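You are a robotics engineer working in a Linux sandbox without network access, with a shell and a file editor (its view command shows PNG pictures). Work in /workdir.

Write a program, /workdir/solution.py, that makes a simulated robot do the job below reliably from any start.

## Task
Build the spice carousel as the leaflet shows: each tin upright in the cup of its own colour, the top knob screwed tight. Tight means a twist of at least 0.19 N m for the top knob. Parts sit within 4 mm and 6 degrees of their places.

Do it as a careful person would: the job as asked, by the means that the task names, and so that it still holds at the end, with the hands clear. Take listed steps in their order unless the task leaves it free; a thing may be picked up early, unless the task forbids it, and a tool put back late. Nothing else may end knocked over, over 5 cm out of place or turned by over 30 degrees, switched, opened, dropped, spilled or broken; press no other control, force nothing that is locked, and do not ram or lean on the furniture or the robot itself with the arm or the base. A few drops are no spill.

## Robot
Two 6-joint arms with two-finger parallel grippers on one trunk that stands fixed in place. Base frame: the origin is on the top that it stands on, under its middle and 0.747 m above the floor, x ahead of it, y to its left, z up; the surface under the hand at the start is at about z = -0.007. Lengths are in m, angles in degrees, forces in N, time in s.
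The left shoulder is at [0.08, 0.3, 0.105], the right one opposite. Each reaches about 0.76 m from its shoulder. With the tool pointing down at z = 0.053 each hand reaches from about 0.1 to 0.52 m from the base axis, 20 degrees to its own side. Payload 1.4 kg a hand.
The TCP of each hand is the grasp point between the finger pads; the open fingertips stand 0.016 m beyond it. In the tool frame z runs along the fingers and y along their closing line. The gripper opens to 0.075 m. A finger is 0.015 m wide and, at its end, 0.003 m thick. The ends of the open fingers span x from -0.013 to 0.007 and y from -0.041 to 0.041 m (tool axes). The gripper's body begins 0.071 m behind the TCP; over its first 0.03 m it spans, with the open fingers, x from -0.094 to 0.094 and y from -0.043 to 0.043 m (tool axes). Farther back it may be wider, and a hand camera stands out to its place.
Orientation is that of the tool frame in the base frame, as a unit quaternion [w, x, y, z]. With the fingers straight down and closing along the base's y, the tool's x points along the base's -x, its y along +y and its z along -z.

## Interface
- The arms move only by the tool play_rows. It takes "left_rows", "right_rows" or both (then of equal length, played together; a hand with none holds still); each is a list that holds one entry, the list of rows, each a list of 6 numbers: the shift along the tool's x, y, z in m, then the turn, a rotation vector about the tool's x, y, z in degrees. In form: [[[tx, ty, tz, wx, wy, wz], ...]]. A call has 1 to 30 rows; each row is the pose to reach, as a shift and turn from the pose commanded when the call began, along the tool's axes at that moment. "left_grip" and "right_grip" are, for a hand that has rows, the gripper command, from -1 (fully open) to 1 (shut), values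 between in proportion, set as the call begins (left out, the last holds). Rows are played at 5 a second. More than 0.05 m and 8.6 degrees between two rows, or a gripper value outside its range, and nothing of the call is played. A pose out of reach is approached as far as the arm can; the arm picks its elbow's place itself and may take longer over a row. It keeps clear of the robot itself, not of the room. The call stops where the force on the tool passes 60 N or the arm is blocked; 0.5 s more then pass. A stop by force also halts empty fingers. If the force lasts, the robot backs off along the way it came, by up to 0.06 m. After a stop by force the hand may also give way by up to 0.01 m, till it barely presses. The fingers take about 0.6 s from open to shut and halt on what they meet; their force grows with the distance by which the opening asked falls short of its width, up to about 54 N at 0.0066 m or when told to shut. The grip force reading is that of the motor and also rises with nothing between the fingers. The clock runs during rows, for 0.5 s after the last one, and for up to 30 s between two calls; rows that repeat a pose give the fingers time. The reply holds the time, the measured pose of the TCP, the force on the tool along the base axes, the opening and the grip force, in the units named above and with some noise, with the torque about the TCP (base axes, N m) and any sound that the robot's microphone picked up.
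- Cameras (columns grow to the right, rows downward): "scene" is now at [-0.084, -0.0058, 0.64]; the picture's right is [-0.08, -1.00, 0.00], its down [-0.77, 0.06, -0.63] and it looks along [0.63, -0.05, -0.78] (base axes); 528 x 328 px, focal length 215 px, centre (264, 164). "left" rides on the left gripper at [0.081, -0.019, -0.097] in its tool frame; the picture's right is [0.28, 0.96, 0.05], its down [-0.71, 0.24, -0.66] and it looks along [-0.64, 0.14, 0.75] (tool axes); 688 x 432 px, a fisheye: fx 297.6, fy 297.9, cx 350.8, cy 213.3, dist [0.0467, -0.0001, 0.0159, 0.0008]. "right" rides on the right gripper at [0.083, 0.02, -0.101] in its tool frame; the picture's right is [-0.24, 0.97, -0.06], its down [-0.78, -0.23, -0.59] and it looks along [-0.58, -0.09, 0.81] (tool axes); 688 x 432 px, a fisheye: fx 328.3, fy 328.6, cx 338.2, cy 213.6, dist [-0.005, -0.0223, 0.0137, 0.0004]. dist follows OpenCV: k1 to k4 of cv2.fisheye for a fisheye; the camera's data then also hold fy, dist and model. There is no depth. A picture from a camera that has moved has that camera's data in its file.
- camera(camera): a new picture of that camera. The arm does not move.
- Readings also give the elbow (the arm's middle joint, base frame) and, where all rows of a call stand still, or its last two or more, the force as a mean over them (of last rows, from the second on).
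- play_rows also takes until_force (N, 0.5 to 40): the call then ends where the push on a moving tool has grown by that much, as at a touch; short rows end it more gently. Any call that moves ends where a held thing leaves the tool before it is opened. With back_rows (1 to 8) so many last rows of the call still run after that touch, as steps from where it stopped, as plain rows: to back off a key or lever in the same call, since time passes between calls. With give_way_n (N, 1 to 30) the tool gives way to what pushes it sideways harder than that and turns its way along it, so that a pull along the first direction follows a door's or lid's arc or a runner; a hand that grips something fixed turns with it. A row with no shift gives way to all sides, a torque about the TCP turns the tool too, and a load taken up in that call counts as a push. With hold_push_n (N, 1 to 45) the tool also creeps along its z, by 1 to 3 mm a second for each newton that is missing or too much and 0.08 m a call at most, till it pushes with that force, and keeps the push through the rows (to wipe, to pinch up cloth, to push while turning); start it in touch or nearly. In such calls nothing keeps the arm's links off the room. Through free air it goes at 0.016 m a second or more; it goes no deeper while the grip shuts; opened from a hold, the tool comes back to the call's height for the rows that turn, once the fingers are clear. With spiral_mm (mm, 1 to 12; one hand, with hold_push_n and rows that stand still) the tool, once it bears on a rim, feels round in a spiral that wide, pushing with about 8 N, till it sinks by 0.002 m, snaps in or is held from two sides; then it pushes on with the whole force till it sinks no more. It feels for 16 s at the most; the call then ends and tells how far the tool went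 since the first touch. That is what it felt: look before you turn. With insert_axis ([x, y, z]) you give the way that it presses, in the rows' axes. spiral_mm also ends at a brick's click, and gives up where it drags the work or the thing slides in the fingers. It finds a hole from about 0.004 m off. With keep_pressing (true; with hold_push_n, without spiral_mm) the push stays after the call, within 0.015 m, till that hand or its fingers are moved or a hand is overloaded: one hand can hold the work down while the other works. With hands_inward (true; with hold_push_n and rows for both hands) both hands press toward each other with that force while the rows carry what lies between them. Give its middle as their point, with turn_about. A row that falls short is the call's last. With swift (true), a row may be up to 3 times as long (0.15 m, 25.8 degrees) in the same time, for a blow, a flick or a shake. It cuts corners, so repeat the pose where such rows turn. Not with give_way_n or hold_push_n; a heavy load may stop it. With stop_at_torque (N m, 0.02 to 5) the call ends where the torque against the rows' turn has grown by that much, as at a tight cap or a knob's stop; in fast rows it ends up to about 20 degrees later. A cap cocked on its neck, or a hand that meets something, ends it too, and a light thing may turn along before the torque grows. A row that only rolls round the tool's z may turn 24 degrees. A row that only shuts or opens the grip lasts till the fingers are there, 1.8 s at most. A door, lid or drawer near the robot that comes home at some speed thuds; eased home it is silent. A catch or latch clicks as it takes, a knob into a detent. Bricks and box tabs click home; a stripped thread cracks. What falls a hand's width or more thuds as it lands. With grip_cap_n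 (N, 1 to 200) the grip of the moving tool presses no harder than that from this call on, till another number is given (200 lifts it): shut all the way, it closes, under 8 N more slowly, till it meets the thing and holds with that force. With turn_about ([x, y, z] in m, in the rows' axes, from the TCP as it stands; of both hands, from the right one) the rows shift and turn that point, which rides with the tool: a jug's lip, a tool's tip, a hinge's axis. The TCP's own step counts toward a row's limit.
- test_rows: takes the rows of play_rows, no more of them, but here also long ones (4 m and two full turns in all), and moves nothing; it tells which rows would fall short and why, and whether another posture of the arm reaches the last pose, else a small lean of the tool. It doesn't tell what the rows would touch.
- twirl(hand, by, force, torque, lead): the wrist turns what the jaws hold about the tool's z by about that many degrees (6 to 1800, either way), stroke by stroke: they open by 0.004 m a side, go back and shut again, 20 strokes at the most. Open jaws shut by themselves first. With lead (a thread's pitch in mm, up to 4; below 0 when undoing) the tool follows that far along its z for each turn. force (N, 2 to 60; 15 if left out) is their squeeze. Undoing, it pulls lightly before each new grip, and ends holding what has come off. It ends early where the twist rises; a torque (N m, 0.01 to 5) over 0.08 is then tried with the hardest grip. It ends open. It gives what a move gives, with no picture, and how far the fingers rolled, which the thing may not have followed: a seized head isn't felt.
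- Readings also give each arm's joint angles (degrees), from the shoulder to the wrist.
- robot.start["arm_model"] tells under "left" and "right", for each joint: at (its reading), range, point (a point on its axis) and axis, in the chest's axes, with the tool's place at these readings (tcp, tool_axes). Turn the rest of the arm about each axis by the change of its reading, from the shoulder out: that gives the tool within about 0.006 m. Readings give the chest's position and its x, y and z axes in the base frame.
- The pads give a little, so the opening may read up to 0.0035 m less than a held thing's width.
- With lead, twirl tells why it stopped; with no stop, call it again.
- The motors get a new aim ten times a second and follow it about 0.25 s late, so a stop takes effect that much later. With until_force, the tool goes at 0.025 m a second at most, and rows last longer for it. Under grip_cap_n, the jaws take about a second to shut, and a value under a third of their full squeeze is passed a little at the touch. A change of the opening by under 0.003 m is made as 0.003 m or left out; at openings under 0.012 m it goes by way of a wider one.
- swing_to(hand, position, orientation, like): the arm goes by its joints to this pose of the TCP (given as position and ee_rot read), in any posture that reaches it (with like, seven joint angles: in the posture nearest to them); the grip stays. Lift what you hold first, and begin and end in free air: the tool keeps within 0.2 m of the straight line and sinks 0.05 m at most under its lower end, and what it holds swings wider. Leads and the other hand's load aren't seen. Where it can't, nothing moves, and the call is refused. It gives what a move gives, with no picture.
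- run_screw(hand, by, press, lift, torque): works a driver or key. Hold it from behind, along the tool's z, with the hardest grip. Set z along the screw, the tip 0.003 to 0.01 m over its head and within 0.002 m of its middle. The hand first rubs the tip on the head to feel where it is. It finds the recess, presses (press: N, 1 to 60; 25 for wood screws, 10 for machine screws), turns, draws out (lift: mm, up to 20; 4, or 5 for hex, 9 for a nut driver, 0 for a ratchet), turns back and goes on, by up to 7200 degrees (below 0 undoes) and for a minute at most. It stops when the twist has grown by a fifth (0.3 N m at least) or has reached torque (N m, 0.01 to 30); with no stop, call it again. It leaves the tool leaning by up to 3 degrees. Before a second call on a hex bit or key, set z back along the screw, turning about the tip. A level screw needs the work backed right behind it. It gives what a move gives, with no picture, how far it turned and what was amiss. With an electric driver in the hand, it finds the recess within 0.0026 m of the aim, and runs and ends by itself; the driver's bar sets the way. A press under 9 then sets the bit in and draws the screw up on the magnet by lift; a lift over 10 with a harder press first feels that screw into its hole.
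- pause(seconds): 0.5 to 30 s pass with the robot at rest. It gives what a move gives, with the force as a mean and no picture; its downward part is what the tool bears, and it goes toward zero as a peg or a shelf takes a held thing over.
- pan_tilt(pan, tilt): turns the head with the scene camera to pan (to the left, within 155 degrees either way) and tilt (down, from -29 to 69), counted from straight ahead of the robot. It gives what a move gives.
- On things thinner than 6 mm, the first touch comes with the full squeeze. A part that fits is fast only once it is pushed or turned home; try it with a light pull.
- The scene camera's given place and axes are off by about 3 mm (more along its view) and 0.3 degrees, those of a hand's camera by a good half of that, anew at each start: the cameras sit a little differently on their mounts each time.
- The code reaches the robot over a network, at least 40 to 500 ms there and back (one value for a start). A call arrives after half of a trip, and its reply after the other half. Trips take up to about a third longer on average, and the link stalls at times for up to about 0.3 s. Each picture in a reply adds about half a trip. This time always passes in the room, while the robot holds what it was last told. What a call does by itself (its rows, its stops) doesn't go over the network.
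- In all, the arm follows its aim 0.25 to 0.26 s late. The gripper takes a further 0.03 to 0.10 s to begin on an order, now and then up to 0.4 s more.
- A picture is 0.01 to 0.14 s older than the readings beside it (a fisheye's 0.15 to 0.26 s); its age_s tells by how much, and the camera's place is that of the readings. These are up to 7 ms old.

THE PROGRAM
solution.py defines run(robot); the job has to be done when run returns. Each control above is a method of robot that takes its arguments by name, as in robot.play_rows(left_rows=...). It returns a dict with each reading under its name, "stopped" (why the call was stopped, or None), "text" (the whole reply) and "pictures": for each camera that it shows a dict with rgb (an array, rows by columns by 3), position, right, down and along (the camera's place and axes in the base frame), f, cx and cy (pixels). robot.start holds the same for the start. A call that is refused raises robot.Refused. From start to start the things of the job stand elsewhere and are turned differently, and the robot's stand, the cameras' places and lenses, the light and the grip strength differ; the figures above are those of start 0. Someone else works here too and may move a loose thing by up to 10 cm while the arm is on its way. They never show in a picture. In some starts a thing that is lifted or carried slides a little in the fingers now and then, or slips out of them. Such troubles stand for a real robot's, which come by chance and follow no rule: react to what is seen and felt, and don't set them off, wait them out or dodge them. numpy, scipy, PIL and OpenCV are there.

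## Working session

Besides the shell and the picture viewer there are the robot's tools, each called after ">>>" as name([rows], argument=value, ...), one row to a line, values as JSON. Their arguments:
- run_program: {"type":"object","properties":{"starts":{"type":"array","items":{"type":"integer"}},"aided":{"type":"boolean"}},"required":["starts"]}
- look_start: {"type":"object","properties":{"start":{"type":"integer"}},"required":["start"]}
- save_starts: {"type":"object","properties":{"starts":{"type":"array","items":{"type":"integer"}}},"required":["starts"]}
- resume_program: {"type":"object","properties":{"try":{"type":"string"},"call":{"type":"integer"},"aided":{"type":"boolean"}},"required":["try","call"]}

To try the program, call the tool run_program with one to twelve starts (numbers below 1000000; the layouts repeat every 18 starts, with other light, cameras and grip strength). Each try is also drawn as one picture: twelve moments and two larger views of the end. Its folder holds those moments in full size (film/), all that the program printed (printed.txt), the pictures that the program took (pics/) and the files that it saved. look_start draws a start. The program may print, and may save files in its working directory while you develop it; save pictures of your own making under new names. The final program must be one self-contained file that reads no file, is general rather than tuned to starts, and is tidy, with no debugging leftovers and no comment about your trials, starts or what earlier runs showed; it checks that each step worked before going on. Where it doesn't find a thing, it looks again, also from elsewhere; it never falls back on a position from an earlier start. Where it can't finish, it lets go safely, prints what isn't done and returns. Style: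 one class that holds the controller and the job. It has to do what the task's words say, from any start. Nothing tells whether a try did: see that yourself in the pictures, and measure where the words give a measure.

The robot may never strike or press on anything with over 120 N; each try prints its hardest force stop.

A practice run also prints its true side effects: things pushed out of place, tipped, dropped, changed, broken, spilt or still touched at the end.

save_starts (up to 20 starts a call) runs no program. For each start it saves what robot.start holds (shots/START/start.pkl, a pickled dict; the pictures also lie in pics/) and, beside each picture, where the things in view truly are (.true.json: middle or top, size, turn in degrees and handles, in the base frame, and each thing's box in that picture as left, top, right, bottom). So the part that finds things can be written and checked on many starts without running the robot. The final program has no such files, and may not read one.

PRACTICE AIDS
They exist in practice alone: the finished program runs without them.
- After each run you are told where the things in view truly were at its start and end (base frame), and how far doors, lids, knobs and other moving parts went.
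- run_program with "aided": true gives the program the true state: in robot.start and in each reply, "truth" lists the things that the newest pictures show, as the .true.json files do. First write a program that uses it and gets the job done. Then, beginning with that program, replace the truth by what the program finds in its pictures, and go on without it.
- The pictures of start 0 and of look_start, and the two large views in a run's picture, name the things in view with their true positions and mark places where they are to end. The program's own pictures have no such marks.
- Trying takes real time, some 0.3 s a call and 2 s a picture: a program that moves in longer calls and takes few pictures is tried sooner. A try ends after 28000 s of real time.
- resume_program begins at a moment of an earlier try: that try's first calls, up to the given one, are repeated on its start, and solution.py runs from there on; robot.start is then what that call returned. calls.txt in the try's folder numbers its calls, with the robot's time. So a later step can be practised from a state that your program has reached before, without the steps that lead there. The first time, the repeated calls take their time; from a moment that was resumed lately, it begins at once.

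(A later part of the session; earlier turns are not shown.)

```bash
cd /workdir && cat src/d_track.py src/h_job.py
```

```text
    # ------------------------------------------------------------ what is known of the parts

    @property
    def size(self):
        return self.state[self.SIZE]

    def known(self):
        return [part for part in self.parts.values() if part.pose is not None]

    def frame_of(self, holder):
        """The pose of the table (None), of an arm's tool or of a part."""
        if holder is None:
            return np.eye(4)
        if holder.name not in self.parts:
            return self.tool(holder)
        if holder.pose is None:
            raise RuntimeError("the %s has been lost" % holder.name)
        return self.frame_of(holder.holder) @ holder.pose

    def scaled(self, part):
        """Takes a part's nominal shape to where it is."""
        return self.frame_of(part) @ np.diag([self.size] * 3 + [1])

    def place_of(self, part, height=0.0):
        return (self.scaled(part) @ [0, 0, height, 1])[:3]

    def attach(self, part, holder, pose, deviations):
        """Notes that a part has this pose and from now on moves with the holder."""
        part.holder, part.pose = holder, inv(self.frame_of(holder)) @ pose
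        self.cov[part.index] = self.cov[:, part.index] = 0
        self.doubt(part, deviations)

    def upright(self, part):
        return self.frame_of(part)[2, 2] > 0.7

    @staticmethod
    def lying(part):
        return part.holder is None and abs(part.pose[2, 2]) < 0.7

    def forget(self, part):
        """Notes that a part is not where it was thought to be."""
        part.missed.append(self.place_of(part) * [1, 1, 0])
        part.pose = part.holder = None

    def doubt(self, part, deviations, about=np.eye(4)):
        """Notes that a part may have shifted and turned by these deviations, in a frame of its own."""
        if self.lying(part):
            deviations = deviations[[2, 0, 1, 5, 3, 4]] + np.array([0, 0, 0, 7, 2, 0]) * DEG
            about = shift([0, 0, SHAPES[part.kind].height / 2])
        self.cov[part.index, part.index] += adjoint(about) * deviations ** 2 @ adjoint(about).T

    def influence(self, thing):
        """How the state moves a part, an arm's tool or the head, as steps in the table's axes."""
        if thing is not None and thing.name in self.parts:
            result = self.influence(thing.holder)
            result[:, thing.index] = adjoint(self.frame_of(thing))
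            return result
        result = np.zeros((6, len(self.state)))
        result[2, self.LIFT] = thing is not None
        if thing is self.head:
            result[:, thing.play] = adjoint(thing.mount)
        elif thing is not None:
            links = self.links(thing, thing.angles)
            joints = np.stack([adjoint(pose)[:, 3 + axis] for pose, (_, axis) in zip(links, LINKS)], 1)
            result[:, thing.errors] = (joints[:, None] * self.error_terms(thing.angles)).reshape(6, -1)
            result[:, thing.root], result[:, thing.play] = adjoint(self.root(thing)), adjoint(links[6])
        return result

    def eye(self, camera):
        if camera is self.head:
            stand = shift([0, 0, self.state[self.LIFT]]) @ camera.mount @ nudge(self.state[camera.play])
        else:
            stand = self.tool(camera) @ camera.mount
        return stand @ nudge(self.state[camera.lens])

    def relative_influence(self, view, part):
        """How the state moves a part (or the table) against a camera, and changes its size."""
        result = self.influence(part) - self.influence(view.camera)
        result[:, view.camera.lens] = -adjoint(view.pose)
        return np.vstack([result, np.eye(1, len(self.state), self.SIZE)])

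    def arm_balls(self, arm, links, opening, load=()):
        """Balls that fill the upper arm, the forearm, the wrist, and the hand with its load."""
        hand = np.vstack([hand_balls(opening, arm.mount[:3, 3])] + [
            np.insert(moved(part.pose, SHAPES[part.kind].shell * self.size), 3, 0, axis=1) for part in load])
        return [np.concatenate([moved(pose, balls[:, :3]), 0 * pose[..., None, 3, 3:] + balls[:, 3:]], -1)
                for pose, balls in ((links[1], UPPER_ARM), (links[2], FOREARM), (links[3], WRIST), (links[6], hand))]

    def robot_balls(self, camera):
        """Balls that cover what the robot hides from a camera."""
        return np.vstack([MAST] + [balls + [0, 0, 0, 0.008 * (camera is self.head)] for arm in self.arms
                                   for balls in self.arm_balls(arm, self.links(arm, arm.angles), arm.opening)])

    # ------------------------------------------------------------ measuring in pictures

    def picture(self, camera):
        picture = self.robot.camera(camera=camera.name)["pictures"][camera.name]
        if camera is self.head:
            camera.mount, kept = camera_pose(picture), 0
        else:
            camera.angles = joint_angles(inv(camera.shoulder) @ camera_pose(picture) @ inv(camera.mount))
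            kept = 0.85 * np.exp(-norm(camera.angles - camera.looked) / (50 * DEG))
            camera.looked = camera.angles
        self.state[camera.play] *= kept
        self.cov[camera.play] *= kept
        self.cov[:, camera.play] *= kept
        self.cov[camera.play, camera.play] += (1 - kept ** 2) * np.diag(self.PLAY ** 2)
        rgb = picture["rgb"].astype(np.float32)
        rows, columns = np.indices(rgb.shape[:2])
        rim = picture["f"] if "dist" in picture else np.inf
        frame = np.hypot(columns - picture["cx"], rows - picture["cy"]) < rim
        view = SimpleNamespace(camera=camera, picture=picture, grain=grain_of(rgb), pose=self.eye(camera),
                               frame=ndimage.binary_erosion(frame, iterations=4).astype(np.float32), match={},
                               missing=[], balls=self.robot_balls(camera))
        table = grid(np.arange(0.1, 0.52, 0.015), np.arange(-0.34, 0.54, 0.015), [0])
        table = pixels(view, table[self.in_sight(view, table, None)])
        colours = rgb[frame][::17]
        ground = np.median(sample(rgb, table) if len(table) > 30 else colours / 2, axis=0)
        camera.white += greys(colours[(colours.mean(1) > 1.3 * ground.mean()) & (colours.max(1) < 250)])
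        balance = np.float32(camera.white.mean() / camera.white)
        view.rgb, view.ground = rgb * balance, ground * balance
        return view

    def in_sight(self, view, points, part):
        """Which of a part's points neither the picture's border, the robot nor another part hides."""
        seen = sample(view.frame, pixels(view, points)) > 0.5
        if not seen.any():
            return seen
        eye = view.pose[:3, 3]
        ray, balls = points - eye, view.balls[:, :3] - eye
        length = norm(ray, axis=1)[:, None]
        along = ray / length @ balls.T
        seen &= ~((along > 0) & (along < length) & ((balls ** 2).sum(1) - along ** 2 < view.balls[:, 3] ** 2)).any(1)
        for other in self.known():
            if other is not part:
                local = moved(inv(self.scaled(other)), np.vstack([eye, points]))
                seen &= ~behind(local[0], local[1:], SHAPES[other.kind].core, 0.3 * MM)
        return seen

    def edges_of(self, view, part, change=np.eye(4)):
        """The edge points of a part that show after a change of its pose, their tangents, and their share."""
        pose = self.scaled(part)
        points, tangents = outline(SHAPES[part.kind], (inv(change @ pose) @ view.pose)[:3, 3])
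        points = moved(pose, points)
        seen = self.in_sight(view, points, part) & (sample(view.frame, pixels(view, moved(change, points))) > 0.5)
        return points[seen], tangents[seen] @ pose[:3, :3].T, seen.mean()

    @staticmethod
    def slopes(view, points, origin):
        """How the pixels of these points move with a step (6) and with the size about the origin (1)."""
        slope = np.stack([pixels(view, points + 1e-5 * axis) - pixels(view, points) for axis in np.eye(3)], -1) / 1e-5
        return np.concatenate([slope, np.cross(points[:, None], slope), slope @ (points - origin)[..., None]], -1)

    def align(self, view, points, tangents, cov):
        """Searches the likely steps for the one that lays these edges best on the picture's."""
        every = len(points) // 160 + 1
        points, tangents = points[::every], tangents[::every]
        about = shift(points.mean(0))
        values, vectors = np.linalg.eigh(cov[:6, :6])
        root = vectors * np.sqrt(np.maximum(values, 0))
        _, normals = pixels_and_normals(view, points, tangents)
        effect = (normals[..., None] * self.slopes(view, points, points)[..., :6]).sum(1) @ root
        _, reach, ways = np.linalg.svd(effect / np.sqrt(len(points)), full_matrices=False)
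        if reach[0] < 0.6:
            return np.eye(4)
        root = adjoint(inv(about)) @ root @ ways.T
        best, blur = np.zeros((1, 6)), np.clip(reach[0] / 3, 1, 3.5)
        count = int(np.clip(60 * np.prod(np.maximum(reach / blur, 1)), 150, 2500))
        for width, blur in ((1e3, blur), (1.5 * blur, blur), (blur, (blur + 1) / 2), (1.2, 1), (0.6, 0.7)):
            noise = self.random.normal(0, np.minimum(width / (reach + 1e-9), 1.5 if width > 100 else 0.4), (count, 6))
            tries = np.vstack([best, best[np.arange(count) % len(best)] + noise])
            poses = about @ nudge(tries @ root.T) @ inv(about)
            score = agreement(cv2.GaussianBlur(view.grain, (0, 0), blur), *pixels_and_normals(
                view, moved(poses, points), tangents @ poses[:, :3, :3].transpose(0, 2, 1)))
            order = np.argsort(0.004 * (tries ** 2).sum(1) - score.mean(1) * np.sqrt(blur))
            best, count = tries[order[:6]], 150
        return poses[order[0]]

    def fit(self, view, part, common):
        """Fits a part's outline. Gives the match and linear equations for the state, or None if hidden."""
        points, tangents, share = self.edges_of(view, part)
        if share < 0.15 or len(points) < self.FEWEST:
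            return None
        influence = self.relative_influence(view, part)
        cov = influence @ self.cov @ influence.T
        if common is None:
            pose = self.align(view, points, tangents, cov)
        else:
            pose = self.align(view, moved(common, points), tangents, np.diag(spread(2, 1, 0, 0) ** 2)) @ common
        points, tangents, share = self.edges_of(view, part, pose)
        if len(points) < 20:
            return None
        origin = self.place_of(part)
        about = adjoint(shift(origin))
        step = np.r_[about @ step_of(shift(-origin) @ pose @ shift(origin)), 0]
        for reach, tolerance in ((3, 1.2), (2, 0.8), (2, 0.5), (1.5, 0.5)):
            pose = shift(origin) @ nudge(inv(about) @ step[:6])
            now = moved(pose, (points - origin) * (1 + step[6] / self.size))
            at, normals = pixels_and_normals(view, now, tangents @ pose[:3, :3].T)
            offset, trust = nearest_edges(view, at, normals, reach)
            slope = (normals[..., None] * self.slopes(view, now, pose[:3, 3])).sum(1)
            crowd = min(np.median(norm(np.diff(at, axis=0), axis=1)) / 5, 1)
            weight = np.sqrt(trust * crowd) / (1 + (offset / tolerance / 2) ** 2) / self.EDGE_NOISE
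            rows, wanted = slope * weight[:, None], (offset + slope @ step) * weight
            step = np.linalg.solve(4 * cov @ rows.T @ rows + np.eye(7), 4 * cov @ rows.T @ wanted)
        basis, rows = np.linalg.qr(rows)
        blur = 0.15 * norm(view.pose[:3, 3] - origin) / view.picture["f"] + 0.05 * MM
        bias = np.r_[[blur] * 3, [blur / SHAPES[part.kind].radius] * 4]
        bias = np.c_[rows[:, :6] @ about, rows[:, 6]] * bias
        return SimpleNamespace(part=part, match=agreement(view.grain, at, normals).mean(), rows=rows @ influence,
                               wanted=basis.T @ wanted, share=share, noise=np.eye(7) + bias @ bias.T)

    def update(self, fits):
        """The Kalman update. Leaves out the fits that contradict the rest, and gives their parts."""
        odd = []
        while fits:
            rows = np.vstack([fit.rows for fit in fits])
            weight = inv(rows @ self.cov @ rows.T + block_diag(*[fit.noise for fit in fits]))
            pull = weight @ np.concatenate([fit.wanted for fit in fits])
            blocks = [slice(7 * k, 7 * k + 7) for k in range(len(fits))]
            surprise = [pull[block] @ np.linalg.solve(weight[block, block], pull[block]) for block in blocks]
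            if max(surprise) < self.SURPRISE:
                gain = self.cov @ rows.T
                self.state += gain @ pull
                self.cov -= gain @ weight @ gain.T
                self.cov = (self.cov + self.cov.T) / 2
                break
            odd.append(fits.pop(int(np.argmax(surprise))).part)
        for part in self.parts.values():
            if part.pose is not None:
                part.pose = part.pose @ nudge(self.state[part.index])
            self.state[part.index] = 0
        return odd

    def measure(self, view, parts, together=False):
        """Updates the state from these parts in a picture, and notes in the view how well they matched.

        With together, they are first searched for as one rigid group. Tells whether most were seen.
        """
        common = None
        if together:
            points, tangents, _ = zip(*[self.edges_of(view, part) for part in parts])
            if sum(map(len, points)) < self.FEWEST:
                return False
            influence = self.relative_influence(view, parts[0])
            common = self.align(view, np.vstack(points), np.vstack(tangents), influence @ self.cov @ influence.T)
        fits = [fit for fit in (self.fit(view, part, common) for part in parts) if fit]
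        good = [fit for fit in fits if fit.match > self.MATCH]
        most = len(good) > 0.6 * len(fits)
        if most or not together:
            view.match.update({fit.part.name: fit.match for fit in fits})
            view.match.update({part.name: 0 for part in self.update(good)})
            view.missing = [fit.part for fit in fits if fit.share > 0.5 and not self.seen(view, fit.part)]
            view.pose, view.balls = self.eye(view.camera), self.robot_balls(view.camera)
        return most

    def seen(self, view, part):
        return view.match.get(part.name, 0) > self.MATCH

    # ------------------------------------------------------------ the job

    def all_found(self):
        return len(self.known()) == len(self.parts)

    def inspect(self, arm, point, distance, side):
        """Looks at a point with a hand's camera from this side (degrees). Gives the picture, or None."""
        aim = self.viewpoint(arm, point, distance, side)
        if aim is None:
            return None
        self.travel(arm, aim)
        view = self.look(arm)
        if arm.aligned:
            self.find(view)
        return view

    def look_round(self, point, distance):
        """Gives pictures of a point from one side after another, with the nearer hand first."""
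        for arm in sorted(self.arms, key=lambda arm: norm(point - arm.shoulder[:3, 3])):
            for side in (-60, 60):
                view = self.inspect(arm, point, distance, side)
                if view:
                    yield view

    def confirm(self, part):
        """Looks from other directions at a part that was found, and drops it if they don't show it there."""
        views = []
        for view in self.look_round(self.place_of(part), 0.26):
            views.append(view)
            if part.sure or part.pose is None:
                return
        part.sure = all(self.seen(view, part) for view in views if part.name in view.match)
        if not part.sure:
            part.refuted.append(self.place_of(part))
            part.pose = None

    def survey(self):
        """Finds all parts with the head's camera, matches the hands' cameras to it, and searches with those."""
        self.searches += 1
        for arm in self.arms:
            self.park(arm)
        for pan in (3, 38, -35):
            self.read(self.robot.pan_tilt(pan=pan, tilt=58))
            self.glance()
        self.read(self.robot.pan_tilt(pan=6, tilt=56))
        if len(self.known()) < 4:
            raise RuntimeError("the parts can't be found")
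        for arm in self.arms[::-1]:
            if not arm.aligned:
                foot = arm.shoulder[:3, 3] * [1, 1, 0]
                way = np.mean([self.place_of(part) for part in self.known()], 0) - foot
                for bearing, side in ((0, 0), (-20, 25), (25, -25)):
                    self.inspect(arm, foot + turn(2, bearing * DEG)[:3, :3] @ way * 0.36 / norm(way), 0.33, side)
        for part in self.parts.values():
            for point in part.missed[:-3:-1]:
                views = self.look_round(point, 0.3)
                while part.pose is None and next(views, None):
                    pass
        points = grid((0.05, 0.22, 0.45), np.arange(-0.54, 0.7, 0.2), [0])
        hidden = grid(*self.MAP, [0])[self.votes.ravel() == 0]
        for point in sorted(points, key=lambda point: -(norm(hidden - point, axis=1) < 0.1).sum()):
            if not self.all_found():
                self.inspect(self.left if point[1] > 0 else self.right, point, 0.3, 200 * (self.whim() - self.whim()))
        for arm in self.arms:
            self.park(arm)
        if self.glance():
            self.name_tins(self.picture(self.head))

    def due(self):
        return next((self.parts[name] for name in ORDER if not self.parts[name].done), None)

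    def arms_for(self, part):
        if part.name != "knob":
            return self.arms
        return [max(self.arms, key=lambda arm: np.ptp(self.strokes(arm, 38 * DEG)) + 0.01 * arm.side)]

    def in_the_way(self):
        """A part that stands so near the post that the large turntable would touch it or shut it in."""
        carousel = self.carousel()
        for part in self.known():
            if part.holder is None and part.name in ORDER[2:] and self.due().name == "large turntable":
                gap = norm(self.place_of(part)[:2] - carousel[:2]) - carousel[2] - SHAPES[part.kind].radius * self.size
                if gap < 0.009 or gap < 0.04 and not self.plan_pick(
                        part, self.arms, GRIPS["tin"][3], solids=np.vstack([self.obstacles(part), carousel])):
                    return part
        return None

    def neighbours(self, part):
        """The loose parts that stand close to a part, the nearest first."""
        gaps = {other.name: norm(self.place_of(other)[:2] - self.grip_point(part)[:2]) - SHAPES[other.kind].radius
                for other in self.known() if other.holder is None and other is not part and other is not self.base}
        return [self.parts[name] for name in sorted(gaps, key=gaps.get) if gaps[name] < 0.065]

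    def fetch(self, part):
        """Picks a part up, if it can with a grip that also suits its seat; else what hems it in."""
        part.by_ends = False
        plan = self.due() is part and self.upright(part) and self.plan_pick(
            part, self.arms_for(part), GRIPS[part.kind][3], onward=True)
        if plan and part.name in STACK and norm(plan[0].post_seen_at - self.place_of(self.base)) > 0.008:
            for side in (-50, 50):
                self.inspect(plan[0], self.place_of(self.base, 0.11), 0.25, side)
            plan[0].post_seen_at = self.place_of(self.base)
            return
        if self.on_post(part):
            plan = plan or self.plan_pick(part, self.arms, (50, 54, 56))
        elif not self.upright(part):
            plan = self.plan_pick(part, self.arms, (48, -42, 52, -48, 42, -36))
        plan = plan or self.plan_pick(part, self.arms, self.PITCHES)
        if not plan and self.lying(part):
            part.by_ends = True
            plan = self.plan_pick(part, self.arms, self.PITCHES)
        if plan:
            return self.pick(plan[0], part, plan[1])
        for other in self.neighbours(part):
            other.by_ends = self.lying(other)
            plan = self.plan_pick(other, self.arms, self.PITCHES)
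            if plan:
                return self.pick(plan[0], other, plan[1])
        self.unreached += 1
        if part.holder is None and self.unreached % 7 == 0:
            self.forget(part)
        raise RuntimeError("no hand can reach the %s" % part.name)

    def review(self, part):
        """Looks from all sides at a part that was let go on the carousel, and takes it anew unless it sits right."""
        self.doubt(part, spread(part.kind == "tin", 2, 2, 2))
        sightings = misses = 0
        for arm in sorted(self.arms, key=lambda arm: arm.parked):
            for distance, side in ((0.22, -40), (0.22, 40), (0.28, -50), (0.28, 50)):
                view = sightings < 2 and self.inspect(arm, self.place_of(part), distance, side)
                if not view:
                    continue
                if part.kind == "tin" and not self.seen(view, part) and self.find_tipped(view, part):
                    return
                misses += part in view.missing
                sightings += self.spot_seated(view, part)
        # Once the knob is tight, each part has been seen in its seat, and one that is only hidden is still there.
        there = sightings > 0 or self.tight and misses < 2
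        part.done = there and self.sits_right(part) and (self.tight or part.name != "knob")
        if not there or self.height_over_seat(part) < -6 * MM:
            self.forget(part)
        elif not part.done:
            self.fetch(part)

    def deliver(self, arm, part):
        """Brings the held part to its seat, or sets it down if it is not due or the grip does not serve."""
        self.check_hold(arm)
        if self.on_post(part):
            return self.bring_home(arm, part)
        if part.by_ends:
            return self.set_down(arm, part)
        grip = aim_of(inv(part.pose))
        part.tries += 1
        serves = part.tries < 4 and abs(grip[4] / DEG - np.array(GRIPS[part.kind][3])).min() < 12
        if serves and self.due() is part and arm in self.arms_for(part) and not self.in_the_way():
            aim, ease = self.seat_aim(arm, part, grip)
            if ease > 0.6 * self.enough:
                return self.insert(arm, part, aim)
        self.set_down(arm, part)

    def step(self):
        """Does the next thing that is needed."""
        due = self.due()
        held = [(arm, part) for arm in self.arms for part in self.load_of(arm)]
        seats_known = all(self.parts[name].pose is not None for name in ("base", *CUPS))
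        aligned = self.left.aligned and self.right.aligned
        doubtful = [part for part in self.known() if not part.sure and part.holder is None]
        if held and seats_known:
            self.deliver(*held[0])
        elif due.holder and not held:
            self.review(due)
        elif aligned and doubtful:
            self.confirm(max(doubtful, key=lambda part: self.place_of(part)[1]))
        elif aligned and self.all_found():
            self.fetch(self.in_the_way() or due)
        else:
            self.survey()
            if not self.all_found():
                if due.pose is None and due.tries:
                    self.attach(due, self.seat_of(due).holder, shift(self.seat_of(due).point), np.zeros(6))
                raise RuntimeError("not all parts can be found")

    def withdraw(self):
        """Sets down what is held and takes the hands out of the way."""
        for arm in self.arms:
            self.check_hold(arm)
            for part in self.load_of(arm):
                if self.on_post(part):
                    self.leave_in_seat(part)
                    self.let_go(arm, part)
                else:
                    self.set_down(arm, part)
            self.park(arm)

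    def attempt(self, action):
        try:
            action()
        except (RuntimeError, ValueError, self.robot.Refused) as trouble:
            self.setbacks += 1
            print("Trying again:", trouble)

    def rise(self):
        for arm in self.arms:
            self.take_over(arm)
            self.slide(arm, self.polar_aim(arm, 0, 0.4, 0.3, 0, 48), 1)

    def assemble(self):
        """Puts in all parts that are due, as far as it can, and takes the hands away."""
        for part in (self.parts[name] for name in ORDER):
            self.setbacks = self.searches = 0
            for _ in range(60):
                if self.due() is part and self.searches < 8:
                    self.attempt(self.step)
        for _ in range(6):
            self.attempt(self.withdraw)

    def audit(self):
        """Takes a last look at the upper tins, among which the hands have worked. One that is missed is due again."""
        view = self.picture(self.head)
        self.measure(view, self.known())
        for tin in self.load_of(self.parts["small turntable"]):
            self.spot_seat(view, tin)
            tin.done = view.match.get(tin.name, 0) > 1.25 * self.MATCH

    def build(self):
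        self.rise()
        self.assemble()
        if not self.due():
            self.attempt(self.audit)
            self.assemble()
        left = [name for name in ORDER if not self.parts[name].done]
        if left:
            print("Not done:", ", ".join(left))
        else:
            print("The carousel is built. The knob was tightened with %.2f N m." % max(self.twists))


def run(robot):
    CarouselBuilder(robot).build()
```

```bash
cd /workdir && cat dev/kn.py && cat dev/off.py && cat mk.sh && cat src/x_debug.py
```

```text
from off import *
def cases():
    for d in sorted(glob.glob('/workdir/runs/05[012]_start*')+glob.glob('/workdir/runs/042_start*')):
        m=re.search(r'(\d+) +\d+  insert \w+ knob.*?\n *(\d+) +\d+ +spot knob',open(d+'/out.txt').read(),re.S)
        if m: yield d.split('/')[-1],int(m[1]),int(m[2])
if __name__=='__main__':
  ims=[]
  for run,n,c in cases():
    if run[-3:] not in sys.argv[1:] or run[:3]!='052': continue
    R=Replay(run); b=load(run.replace('start',''),n); b.robot=R; p=b.parts['knob']
    b.doubt(p,b.SLIP,inv(p.pose)@PAD); v=R.view(b,c); b.measure(v,b.known()); print(run,aim_of(inv(p.pose))[4]/DEG)
    k=4; u=(pixels(v,b.place_of(p,.017))*k).astype(int)
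    ims+=[x[u[1]-175:u[1]+175,u[0]-175:u[0]+175] for x in (cv2.resize(gam(v.rgb,.55),None,fx=k,fy=k,interpolation=cv2.INTER_CUBIC),draw(b,v,k,g=.55))]
  sheet(ims,4)
import sys,pickle,cv2,glob,time,numpy as np
sys.path.insert(0,'/workdir/dev')
from show import sheet,gam
np.set_printoptions(suppress=True,linewidth=200,precision=3)
SRC=''.join(open(f).read() for f in sorted(glob.glob('/workdir/src/[a-w]_*.py')))
import os;open('/tmp/sol%d'%os.getpid(),'w').write(SRC);os.rename('/tmp/sol%d'%os.getpid(),'/tmp/sol.py');sys.path.insert(0,'/tmp');sys.dont_write_bytecode=True
import sol as S
from sol import *
class Replay:
    Refused=KeyError
    def __init__(s,run):
        s.d='/workdir/runs/'+run; s.log=pickle.load(open(s.d+'/log.pkl','rb')); s.i=0
        s.cams=[i for i,l in enumerate(s.log) if l[0]=='camera']; s.files=sorted(glob.glob(s.d+'/pics/*.png'),key=lambda f:int(f.split('/')[-1].split('_')[0]))[-len(s.cams):]; s.start=s.get(0) if os.path.exists(s.d+'/pics/000_left.png') else None
    def get(s,i):
        r=dict(s.log[i][2]); r['pictures']={k:{**v,'rgb':cv2.imread(s.files[s.cams.index(i)] if i else f'{s.d}/pics/000_{k}.png')[:,:,::-1]} for k,v in r['pictures'].items()}; return r
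    def camera(s,camera): return s.get(s.i)
    def view(s,b,i):
        s.i=i; j=i
        while 'left_position' not in s.log[j][2]: j-=1
        b.read(s.log[j][2]); c=s.log[i][1]['camera']
        return b.picture({'scene':b.head,'left':b.left,'right':b.right}[c])
    def truth(s,upto=10**9):
        T={}
        for l in s.log[::-1]+s.log[:upto+1]:
            for t in l[2].get('truth') or []: T[short(t['name'])]=t
        T.pop('leaflet',0); return T
def short(n): return {'carousel base':'base','spacer column':'spacer','brass collar':'collar','top knob':'knob'}.get(n,n.replace(' tin',''))
def draw(b,v,k=2,balls=False,g=.7):
    im=cv2.resize(gam(v.rgb,g),None,fx=k,fy=k,interpolation=cv2.INTER_CUBIC)
    for p in b.known():
        P=b.edges_of(v,p)[0]; m=v.match.get(p.name)
        for u in pixels(v,P): cv2.circle(im,tuple((((u+.5)*k-.5)*16).astype(int).tolist()),16,(255,255,0) if m is None else (0,255,255) if m>b.MATCH else (255,0,0),-1,cv2.LINE_AA,4)
    if balls:
        for B in v.balls:
            d=norm(B[:3]-v.pose[:3,3])
            if d>B[3]*1.5: cv2.circle(im,tuple((pixels(v,B[:3])*k).clip(-9999,9999).astype(int).tolist()),int(k*B[3]/d*v.picture['f']),(255,0,255))
    return im
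def load(run,n=None):
    d='/workdir/runs/'+run.replace('_','_start'); f=d+'/st%04d.pkl'%n if n is not None else sorted(glob.glob(d+'/st*.pkl'))[-1]
    b=CarouselBuilder.__new__(CarouselBuilder); b.__dict__.update(pickle.load(open(f,'rb'))); [p.__dict__.setdefault('missed',[]) for p in b.parts.values()]; [c.__dict__.setdefault('white',np.full(3,1e3)) for c in (b.head,*b.arms)]; return b
#!/bin/sh
# mk.sh [until-part] [resume-pickle] : debug build
cd /workdir; cat src/[a-x]_*.py > solution.py; printf "UNTIL='%s'\nRESUME='%s'\nSAVE=1\nVERB=${VERB:-0}\nTROUBLES=${TR:-99}\n" "$1" "$2" >> solution.py; python -m py_compile solution.py

import pickle,sys,time,traceback,os
np.set_printoptions(suppress=True,linewidth=250,precision=3)
def short(n): return {'carousel base':'base','spacer column':'spacer','brass collar':'collar','top knob':'knob'}.get(n,n.replace(' tin',''))
class Rec:
    def __init__(s,r): s.r=r; s.start=r.start; s.Refused=r.Refused; s.log=[('start',{},s.strip(r.start))]; s.T={}; s.t=0
    def strip(s,r): return {**r,'pictures':{k:{a:b for a,b in v.items() if a!='rgb'} for k,v in r.get('pictures',{}).items()}}
    def __getattr__(s,n):
        def f(**k):
            r=getattr(s.r,n)(**k); s.log.append((n,k,s.strip(r))); s.t=r.get('time',s.t)
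            if r.get('truth') is not None: s.T={short(t['name']):t for t in r['truth']}
            if r.get('heard'): print('!! HEARD',r['heard'])
            if r.get('stopped'): print('!! STOP',r['stopped'])
            return r
        return f
def mm(v,d=1): return '('+' '.join('%.*f'%(d,x*1000) for x in np.ravel(v))+')'
def fa(a): return mm(a[:3],0)+mm(a[3:]/DEG/1000,0)
def say(s,*a): print('%4d %4.0f'%(len(s.robot.log)-1,s.robot.t),*a,flush=True)
def terr(s,p):
    t=s.robot.T.get(p.name)
    if t is None or p.pose is None: return ''
    e=s.place_of(p,SHAPES[p.kind].height/2)-[0,0,s.state[1]]-t['centre']
    return 'E'+mm(e)+'t%s'%t['tilt']
def trel(s,p):
    T=s.robot.T; h=s.seat_of(p).holder
    if p.name not in T or h.name not in T: return ''
    c=np.array(T[h.name]['centre'])
    if p.kind=='tin': c=c+turn(2,(T[h.name]['yaw']+(30 if h.name[0]=='l' else 45))*DEG)[:3,:3]@cup_places(h.name)[p.name]*MM*s.size
    return 'TRUE'+mm((T[p.name]['centre']-c)[:2])+'t%s'%T[p.name]['tilt']
def hook(name,pre=None,post=None):
    if not hasattr(CarouselBuilder,name): return
    f=getattr(CarouselBuilder,name)
    def g(s,*a,**k):
        try: pre and pre(s,*a,**k)
        except Exception as e: print('hook',name,repr(e))
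        r=f(s,*a,**k)
        try: post and post(s,r,*a,**k)
        except Exception as e: print('hook',name,repr(e))
        return r
    setattr(CarouselBuilder,name,g)
def save(s):
    if SAVE: pickle.dump({k:v for k,v in s.__dict__.items() if k not in('robot','reply')},open('st%04d.pkl'%(len(s.robot.log)-1),'wb'))
    say(s,'STEP',s.due().name,'size %.3f'%s.size,'cpu %.0f'%time.process_time())
    if s.due().name==UNTIL or UNTIL=='survey' and len(s.robot.log)>10: raise KeyboardInterrupt
def inhand(s,p): return fa(aim_of(inv(p.pose@turn(2,aim_of(inv(p.pose))[3]))))
def m_(s,r,v,parts,together=False):
    if together: say(s,'  together',v.camera.name,parts[0].name,r,'%.2f'%v.match.get(parts[0].name,-1))
    elif any(m<=s.MATCH for m in v.match.values()) and VERB: say(s,'  low',v.camera.name,{k:round(float(m),2) for k,m in v.match.items() if m<=s.MATCH},'of',len(v.match))
def pic(s,v,c): G['v']=v
G={}
hook('step',save); hook('measure',None,m_); hook('picture',None,pic)
hook('pick',lambda s,a,p,aim:say(s,' pick',a.name,p.name,fa(aim)),lambda s,r,a,p,aim:say(s,'  held w',mm(a.opening-s.width_of(p)),'lag',mm(s.lag(a))))
hook('insert',lambda s,a,p,aim:say(s,' insert',a.name,p.name,fa(aim)))
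hook('set_down',lambda s,a,p,*x:say(s,' set_down',a.name,p.name))
hook('inspect',lambda s,a,p,*d:say(s,' inspect',a.name,mm(p,0)),lambda s,r,a,p,*d:say(s,'  base',terr(s,s.base),'size %.3f'%s.size))
hook('find',None,lambda s,r,v:say(s,'  find',v.camera.name,'unknown',[n for n,p in s.parts.items() if p.pose is None]) if G.get('u')!=len(s.known()) and not G.update(u=len(s.known())) else 0)
hook('confirm',lambda s,p:say(s,' confirm',p.name,terr(s,p)),lambda s,r,p:say(s,'  sure',p.sure))
hook('name_tins',lambda s,v:G.update(ix={n:p.index for n,p in s.parts.items()}),lambda s,r,v:[say(s,'  RENAMED',n,terr(s,p)) for n,p in s.parts.items() if p.index!=G['ix'][n]])
hook('review',lambda s,p:say(s,' review',p.name))
hook('spot',None,lambda s,r,a,p,*d:(r and (p.done or p is s.base)) or say(s,'  spot',p.name[:6],'%.2f'%G['v'].match.get(p.name,-1),'#%d'%sum(l[0]=='camera' for l in s.robot.log),terr(s,p),inhand(s,p) if p.holder is a.camera else 'off'+mm(s.place_of(p)-s.seat_of(p).point)+'%.1f'%(norm(s.frame_of(p)[:2,2])/DEG) if p.holder else ''))
hook('creep',lambda s,*a:G.update(n=len(s.robot.log)),lambda s,r,a,*x:[say(s,'  creep',len(s.robot.log)-G['n'],'lag',mm(s.lag(a)),trel(s,p)) for p in s.load_of(a)])
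def h_(s,r,p):
    if p.holder.name in('left','right') and G.get('h')!=len(s.robot.log):
        G['h']=len(s.robot.log); T=s.robot.T
        say(s,'   h',mm(r),'depth',mm(s.seat_of(p).depth-r),'lag',mm(s.lag(p.holder)),'F',s.reply[p.holder.name+'_ft_force'],*[mm(T[k]['centre'],0)+'t%d'%T[k]['tilt'] for k in(p.name,'base') if k in T],*['%s:t%d'%(k,T[k]['tilt']) for k in TINS if k in T and T[k]['tilt']>2 and k!=p.name])
hook('height_over_seat',None,h_)
hook('wiggle',lambda s,a,p,*x:say(s,'   wiggle',mm(x),a.push))
hook('on_thread',None,lambda s,r,a,p:say(s,'  on_thread',r,mm(s.place_of(p)-s.seat_of(p).point-[0,0,s.seat_of(p).depth]),'%.1f'%(norm(s.frame_of(p)[:2,2])/DEG),trel(s,p)))
hook('find_tipped',None,lambda s,r,v,p:say(s,'  tipped',v.camera.name,r,terr(s,p),'%.0f'%(np.arccos(s.frame_of(p)[2,2])/DEG)))
hook('audit',None,lambda s,r:say(s,' audit',[n for n in ORDER if not s.parts[n].done]))
hook('detour',lambda s,a,*x:say(s,'  detour',a.name,fa(a.aim)))
hook('lean_back',None,lambda s,r,a,p:say(s,'  lean',fa(a.aim),mm(r)))
hook('lay_down',lambda s,a,p,g:say(s,' lay_down',a.name,p.name,np.array(g)/DEG))
hook('forget',lambda s,p:say(s,' forget',p.name,mm(s.place_of(p),0)))
hook('twist',None,lambda s,r,a,x:print(r,end=' '))
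hook('glance',None,lambda s,r:r or say(s,'  glance: moved; unknown',[n for n,p in s.parts.items() if p.pose is None]))
def run(robot):
  R=Rec(robot); o=sys.stdout; sys.stdout=open('out.txt','w'); t=time.time()
  try:
    if RESUME:
        s=CarouselBuilder.__new__(CarouselBuilder); s.__dict__.update(pickle.load(open(RESUME,'rb'))); s.robot=R; s.reply=R.start
        for a in s.arms: a.__dict__.setdefault('barred',[]); a.__dict__.setdefault('push',0); s.__dict__.setdefault('twists',[0]); s.__dict__.setdefault('unreached',0)
        CarouselBuilder.rise=lambda s:None; [p.__dict__.setdefault('missed',[]) for p in s.parts.values()]
    else: s=CarouselBuilder(R)
    s.build()
  except KeyboardInterrupt: pass
  except BaseException: traceback.print_exc(file=sys.stdout)
  finally:
    print('END real %.0f sim %.0f cpu %.0f'%(time.time()-t,R.t,time.process_time())); pickle.dump(R.log,open('log.pkl','wb')); sys.stdout.close(); sys.stdout=o
def stop_on_trouble(*a,**k):
    __builtins__['print'](*a,**k) if isinstance(__builtins__,dict) else __builtins__.print(*a,**k)
    if a and a[0]=='Trying again:':
        G['tr']=G.get('tr',0)+(1 if 'not all parts' not in str(a[1]) and 'on the post' not in str(a[1]) else 6)
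        if G['tr']>=TROUBLES: raise KeyboardInterrupt
print=stop_on_trouble
```

```bash
cd /workdir && cat src/c_motion.py && cat runs/053_start178/printed.txt
```

```text
    # ------------------------------------------------------------ moving

    def read(self, reply):
        self.reply = reply
        for arm in self.arms:
            pose = shift(reply[arm.name + "_position"])
            pose[:3, :3] = Rotation.from_quat(np.roll(reply[arm.name + "_ee_rot"], -1)).as_matrix()
            arm.angles = joint_angles(inv(arm.shoulder) @ pose)
            arm.opening = reply[arm.name + "_gripper_width"]

    def root(self, arm):
        return shift([0, 0, self.state[self.LIFT]]) @ arm.shoulder @ nudge(self.state[arm.root])

    @staticmethod
    def error_terms(angles):
        """What each joint's error grows with: a constant, its angle, and the weight on it."""
        load = np.zeros_like(angles)
        bend = np.cumsum(angles[..., 1:4], -1)
        load[..., 3] = 1.3 * np.cos(bend[..., 2])
        load[..., 2] = load[..., 3] + 5 * np.cos(bend[..., 1] - 0.24)
        load[..., 1] = load[..., 2] + 8.5 * np.sin(bend[..., 0])
        return np.stack([np.ones_like(angles), angles, load], -2)

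    def joint_errors(self, arm, angles):
        return (self.error_terms(angles) * self.state[arm.errors].reshape(3, 6)).sum(-2)

    def links(self, arm, angles):
        """True poses of joints and tool at these readings."""
        root = self.root(arm)
        poses = [root @ pose for pose in chain(angles + self.joint_errors(arm, angles))]
        return poses[:6] + [poses[6] @ nudge(self.state[arm.play])]

    def tool(self, arm):
        return self.links(arm, arm.angles)[6]

    def readings_for(self, arm, aim):
        true = joint_angles(inv(self.root(arm)) @ tool_pose(aim) @ inv(nudge(self.state[arm.play])))
        return true - self.joint_errors(arm, true - self.joint_errors(arm, true))

    @staticmethod
    def leeway(arm, angles):
        """How far the joints are from their limits."""
        return np.nan_to_num(np.minimum(angles - arm.limits[0], arm.limits[1] - angles).min(-1), nan=-1)

    def take_over(self, arm):
        """Commands the pose that the arm is in, so that later rows count from a known pose.

        Where the robot finds that pose too cramped, the hand first edges up and away from its shoulder.
        """
        for _ in range(6):
            arm.sent, arm.trim, arm.push = arm.angles, np.zeros(6), 0
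            arm.aim = aim_of(self.tool(arm))
            try:
                return self.read(self.robot.swing_to(hand=arm.name, position=list(self.reply[arm.name + "_position"]),
                                                     orientation=list(self.reply[arm.name + "_ee_rot"])))
            except self.robot.Refused:
                away = inv(self.tool(arm)) @ turn(2, arm.angles[0]) @ [3 * MM, 0, 3 * MM, 0]
                self.read(self.robot.play_rows(**{arm.name + "_rows": [[away.tolist() + [0, 0]]]}))
        raise RuntimeError("the %s hand is stuck" % arm.name)

    def play(self, arm, path, **options):
        """Plays joint readings as rows. Tells whether they ran to their end."""
        rows = step_of(inv(chain(arm.sent)[6]) @ chain(path)[6])
        rows[:, 3:] /= DEG
        self.read(self.robot.play_rows(**{arm.name + "_rows": [rows.tolist()]}, **options))
        arm.sent, why = path[-1], self.reply["stopped"]
        short = re.search(r"approached as far.*?row (\d+)", self.reply["text"])
        if short:
            arm.barred.append(path[min(int(short[1]), len(path)) - 1])
            why = why or "a pose was out of reach"
        if why:
            self.take_over(arm)
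            if "torque" not in why:
                raise RuntimeError(why)
        return not why

    def commands_for(self, arm, aims, push):
        """The commands that bring the soft joints to these aims while the pads bear down with a force."""
        path = self.readings_for(arm, aims)
        heights = (chain(path[:, None] + 1e-4 * np.eye(7, 6))[6] @ PAD)[..., 2, 3]
        levers = (heights[:, :6] - heights[:, 6:]) / 1e-4
        return np.clip(path + arm.trim - push * levers / STIFFNESS, *arm.limits)

    def follow(self, arm, aims, pace=1.0, **options):
        """Moves along closely spaced aims, starting and stopping softly."""
        if self.leeway(arm, self.readings_for(arm, aims)).min() < -DEG:
            raise RuntimeError("a pose is out of reach")
        path = np.vstack([arm.sent, self.commands_for(arm, aims, arm.push)])
        poses = chain(path)[6]
        steps = step_of(inv(poses[:-1]) @ poses[1:])
        rows = np.maximum(norm(steps[:, :3], axis=1) / 0.03, norm(steps[:, 3:], axis=1) / (6.2 * DEG)) / pace
        rows = np.r_[0, np.cumsum(rows + 1e-6)]
        calls = int(np.ceil(rows[-1] / 27))
        time = np.linspace(0, 1, int(np.ceil(rows[-1] / calls + 0.7)) + 1)[1:]
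        eased = np.r_[np.interp(time, (0, 0.1, 0.2, 0.8, 0.9, 1), (0, 0.03, 0.12, 0.88, 0.97, 1)), 1]
        arm.aim = aims[-1]
        for call in range(calls):
            at = (call + eased) * rows[-1] / calls
            if not self.play(arm, np.stack([np.interp(at, rows, joint) for joint in path.T], 1), **options):
                return False
        return True

    def slide(self, arm, aim, pace=0.5, **options):
        """Moves in a straight line."""
        way = aim - arm.aim
        way[3] = wrap(way[3])
        return self.follow(arm, arm.aim + np.linspace(0, 1, 25)[1:, None] * way, pace, **options)

    def lag(self, arm):
        """Where the pads are, from where they should be."""
        return (self.tool(arm) @ PAD)[:3, 3] - arm.aim[:3]

    def creep(self, arm, aim, heights, within):
        """Comes down over an aim by steps, and trims the command for what the soft joints fall short."""
        for step in range(len(heights) + 6):
            if step >= len(heights) and norm(self.lag(arm) * [1, 1, 0.6]) < within:
                return
            arm.trim = np.clip(arm.trim + 0.7 * (self.readings_for(arm, arm.aim) - arm.angles), -3 * DEG, 3 * DEG)
            self.slide(arm, raised(aim, heights[min(step, len(heights) - 1)]), 0.3)

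    def set_jaws(self, arm, opening, force=200):
        grip = float(np.clip(1 - 2 * opening / FULL_OPENING, -1, 1))
        self.play(arm, arm.sent[None], grip_cap_n=force, **{arm.name + "_grip": grip})

    @staticmethod
    def polar_aim(arm, bearing, reach, height, yaw, pitch):
        """An aim as seen from the shoulder; angles in degrees, counted toward the arm's own side."""
        bearing, yaw = arm.side * bearing * DEG, arm.side * yaw * DEG
        x, y = arm.shoulder[:2, 3] + reach * np.array([np.cos(bearing), np.sin(bearing)])
        return np.array([x, y, height, bearing + yaw, pitch * DEG, 0])

    @staticmethod
    def to_polar(arm, aim):
        x, y = np.moveaxis(aim[..., :2] - arm.shoulder[:2, 3], -1, 0)
        polar = aim.copy()
        polar[..., 0], polar[..., 1] = np.arctan2(y, x), np.hypot(x, y)
        polar[..., 3] = wrap(aim[..., 3] - polar[..., 0])
        return polar

    @staticmethod
    def from_polar(arm, polar):
        aim = polar.copy()
        aim[..., 0] = arm.shoulder[0, 3] + polar[..., 1] * np.cos(polar[..., 0])
        aim[..., 1] = arm.shoulder[1, 3] + polar[..., 1] * np.sin(polar[..., 0])
        aim[..., 3] += polar[..., 0]
        return aim
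Trying again: the hand can't get to the ball race
Trying again: there is no free way for the left hand
Trying again: something has been moved
Trying again: something has been moved
Trying again: the sumac can't be seen in the hand
The carousel is built. The knob was tightened with 0.42 N m.
```

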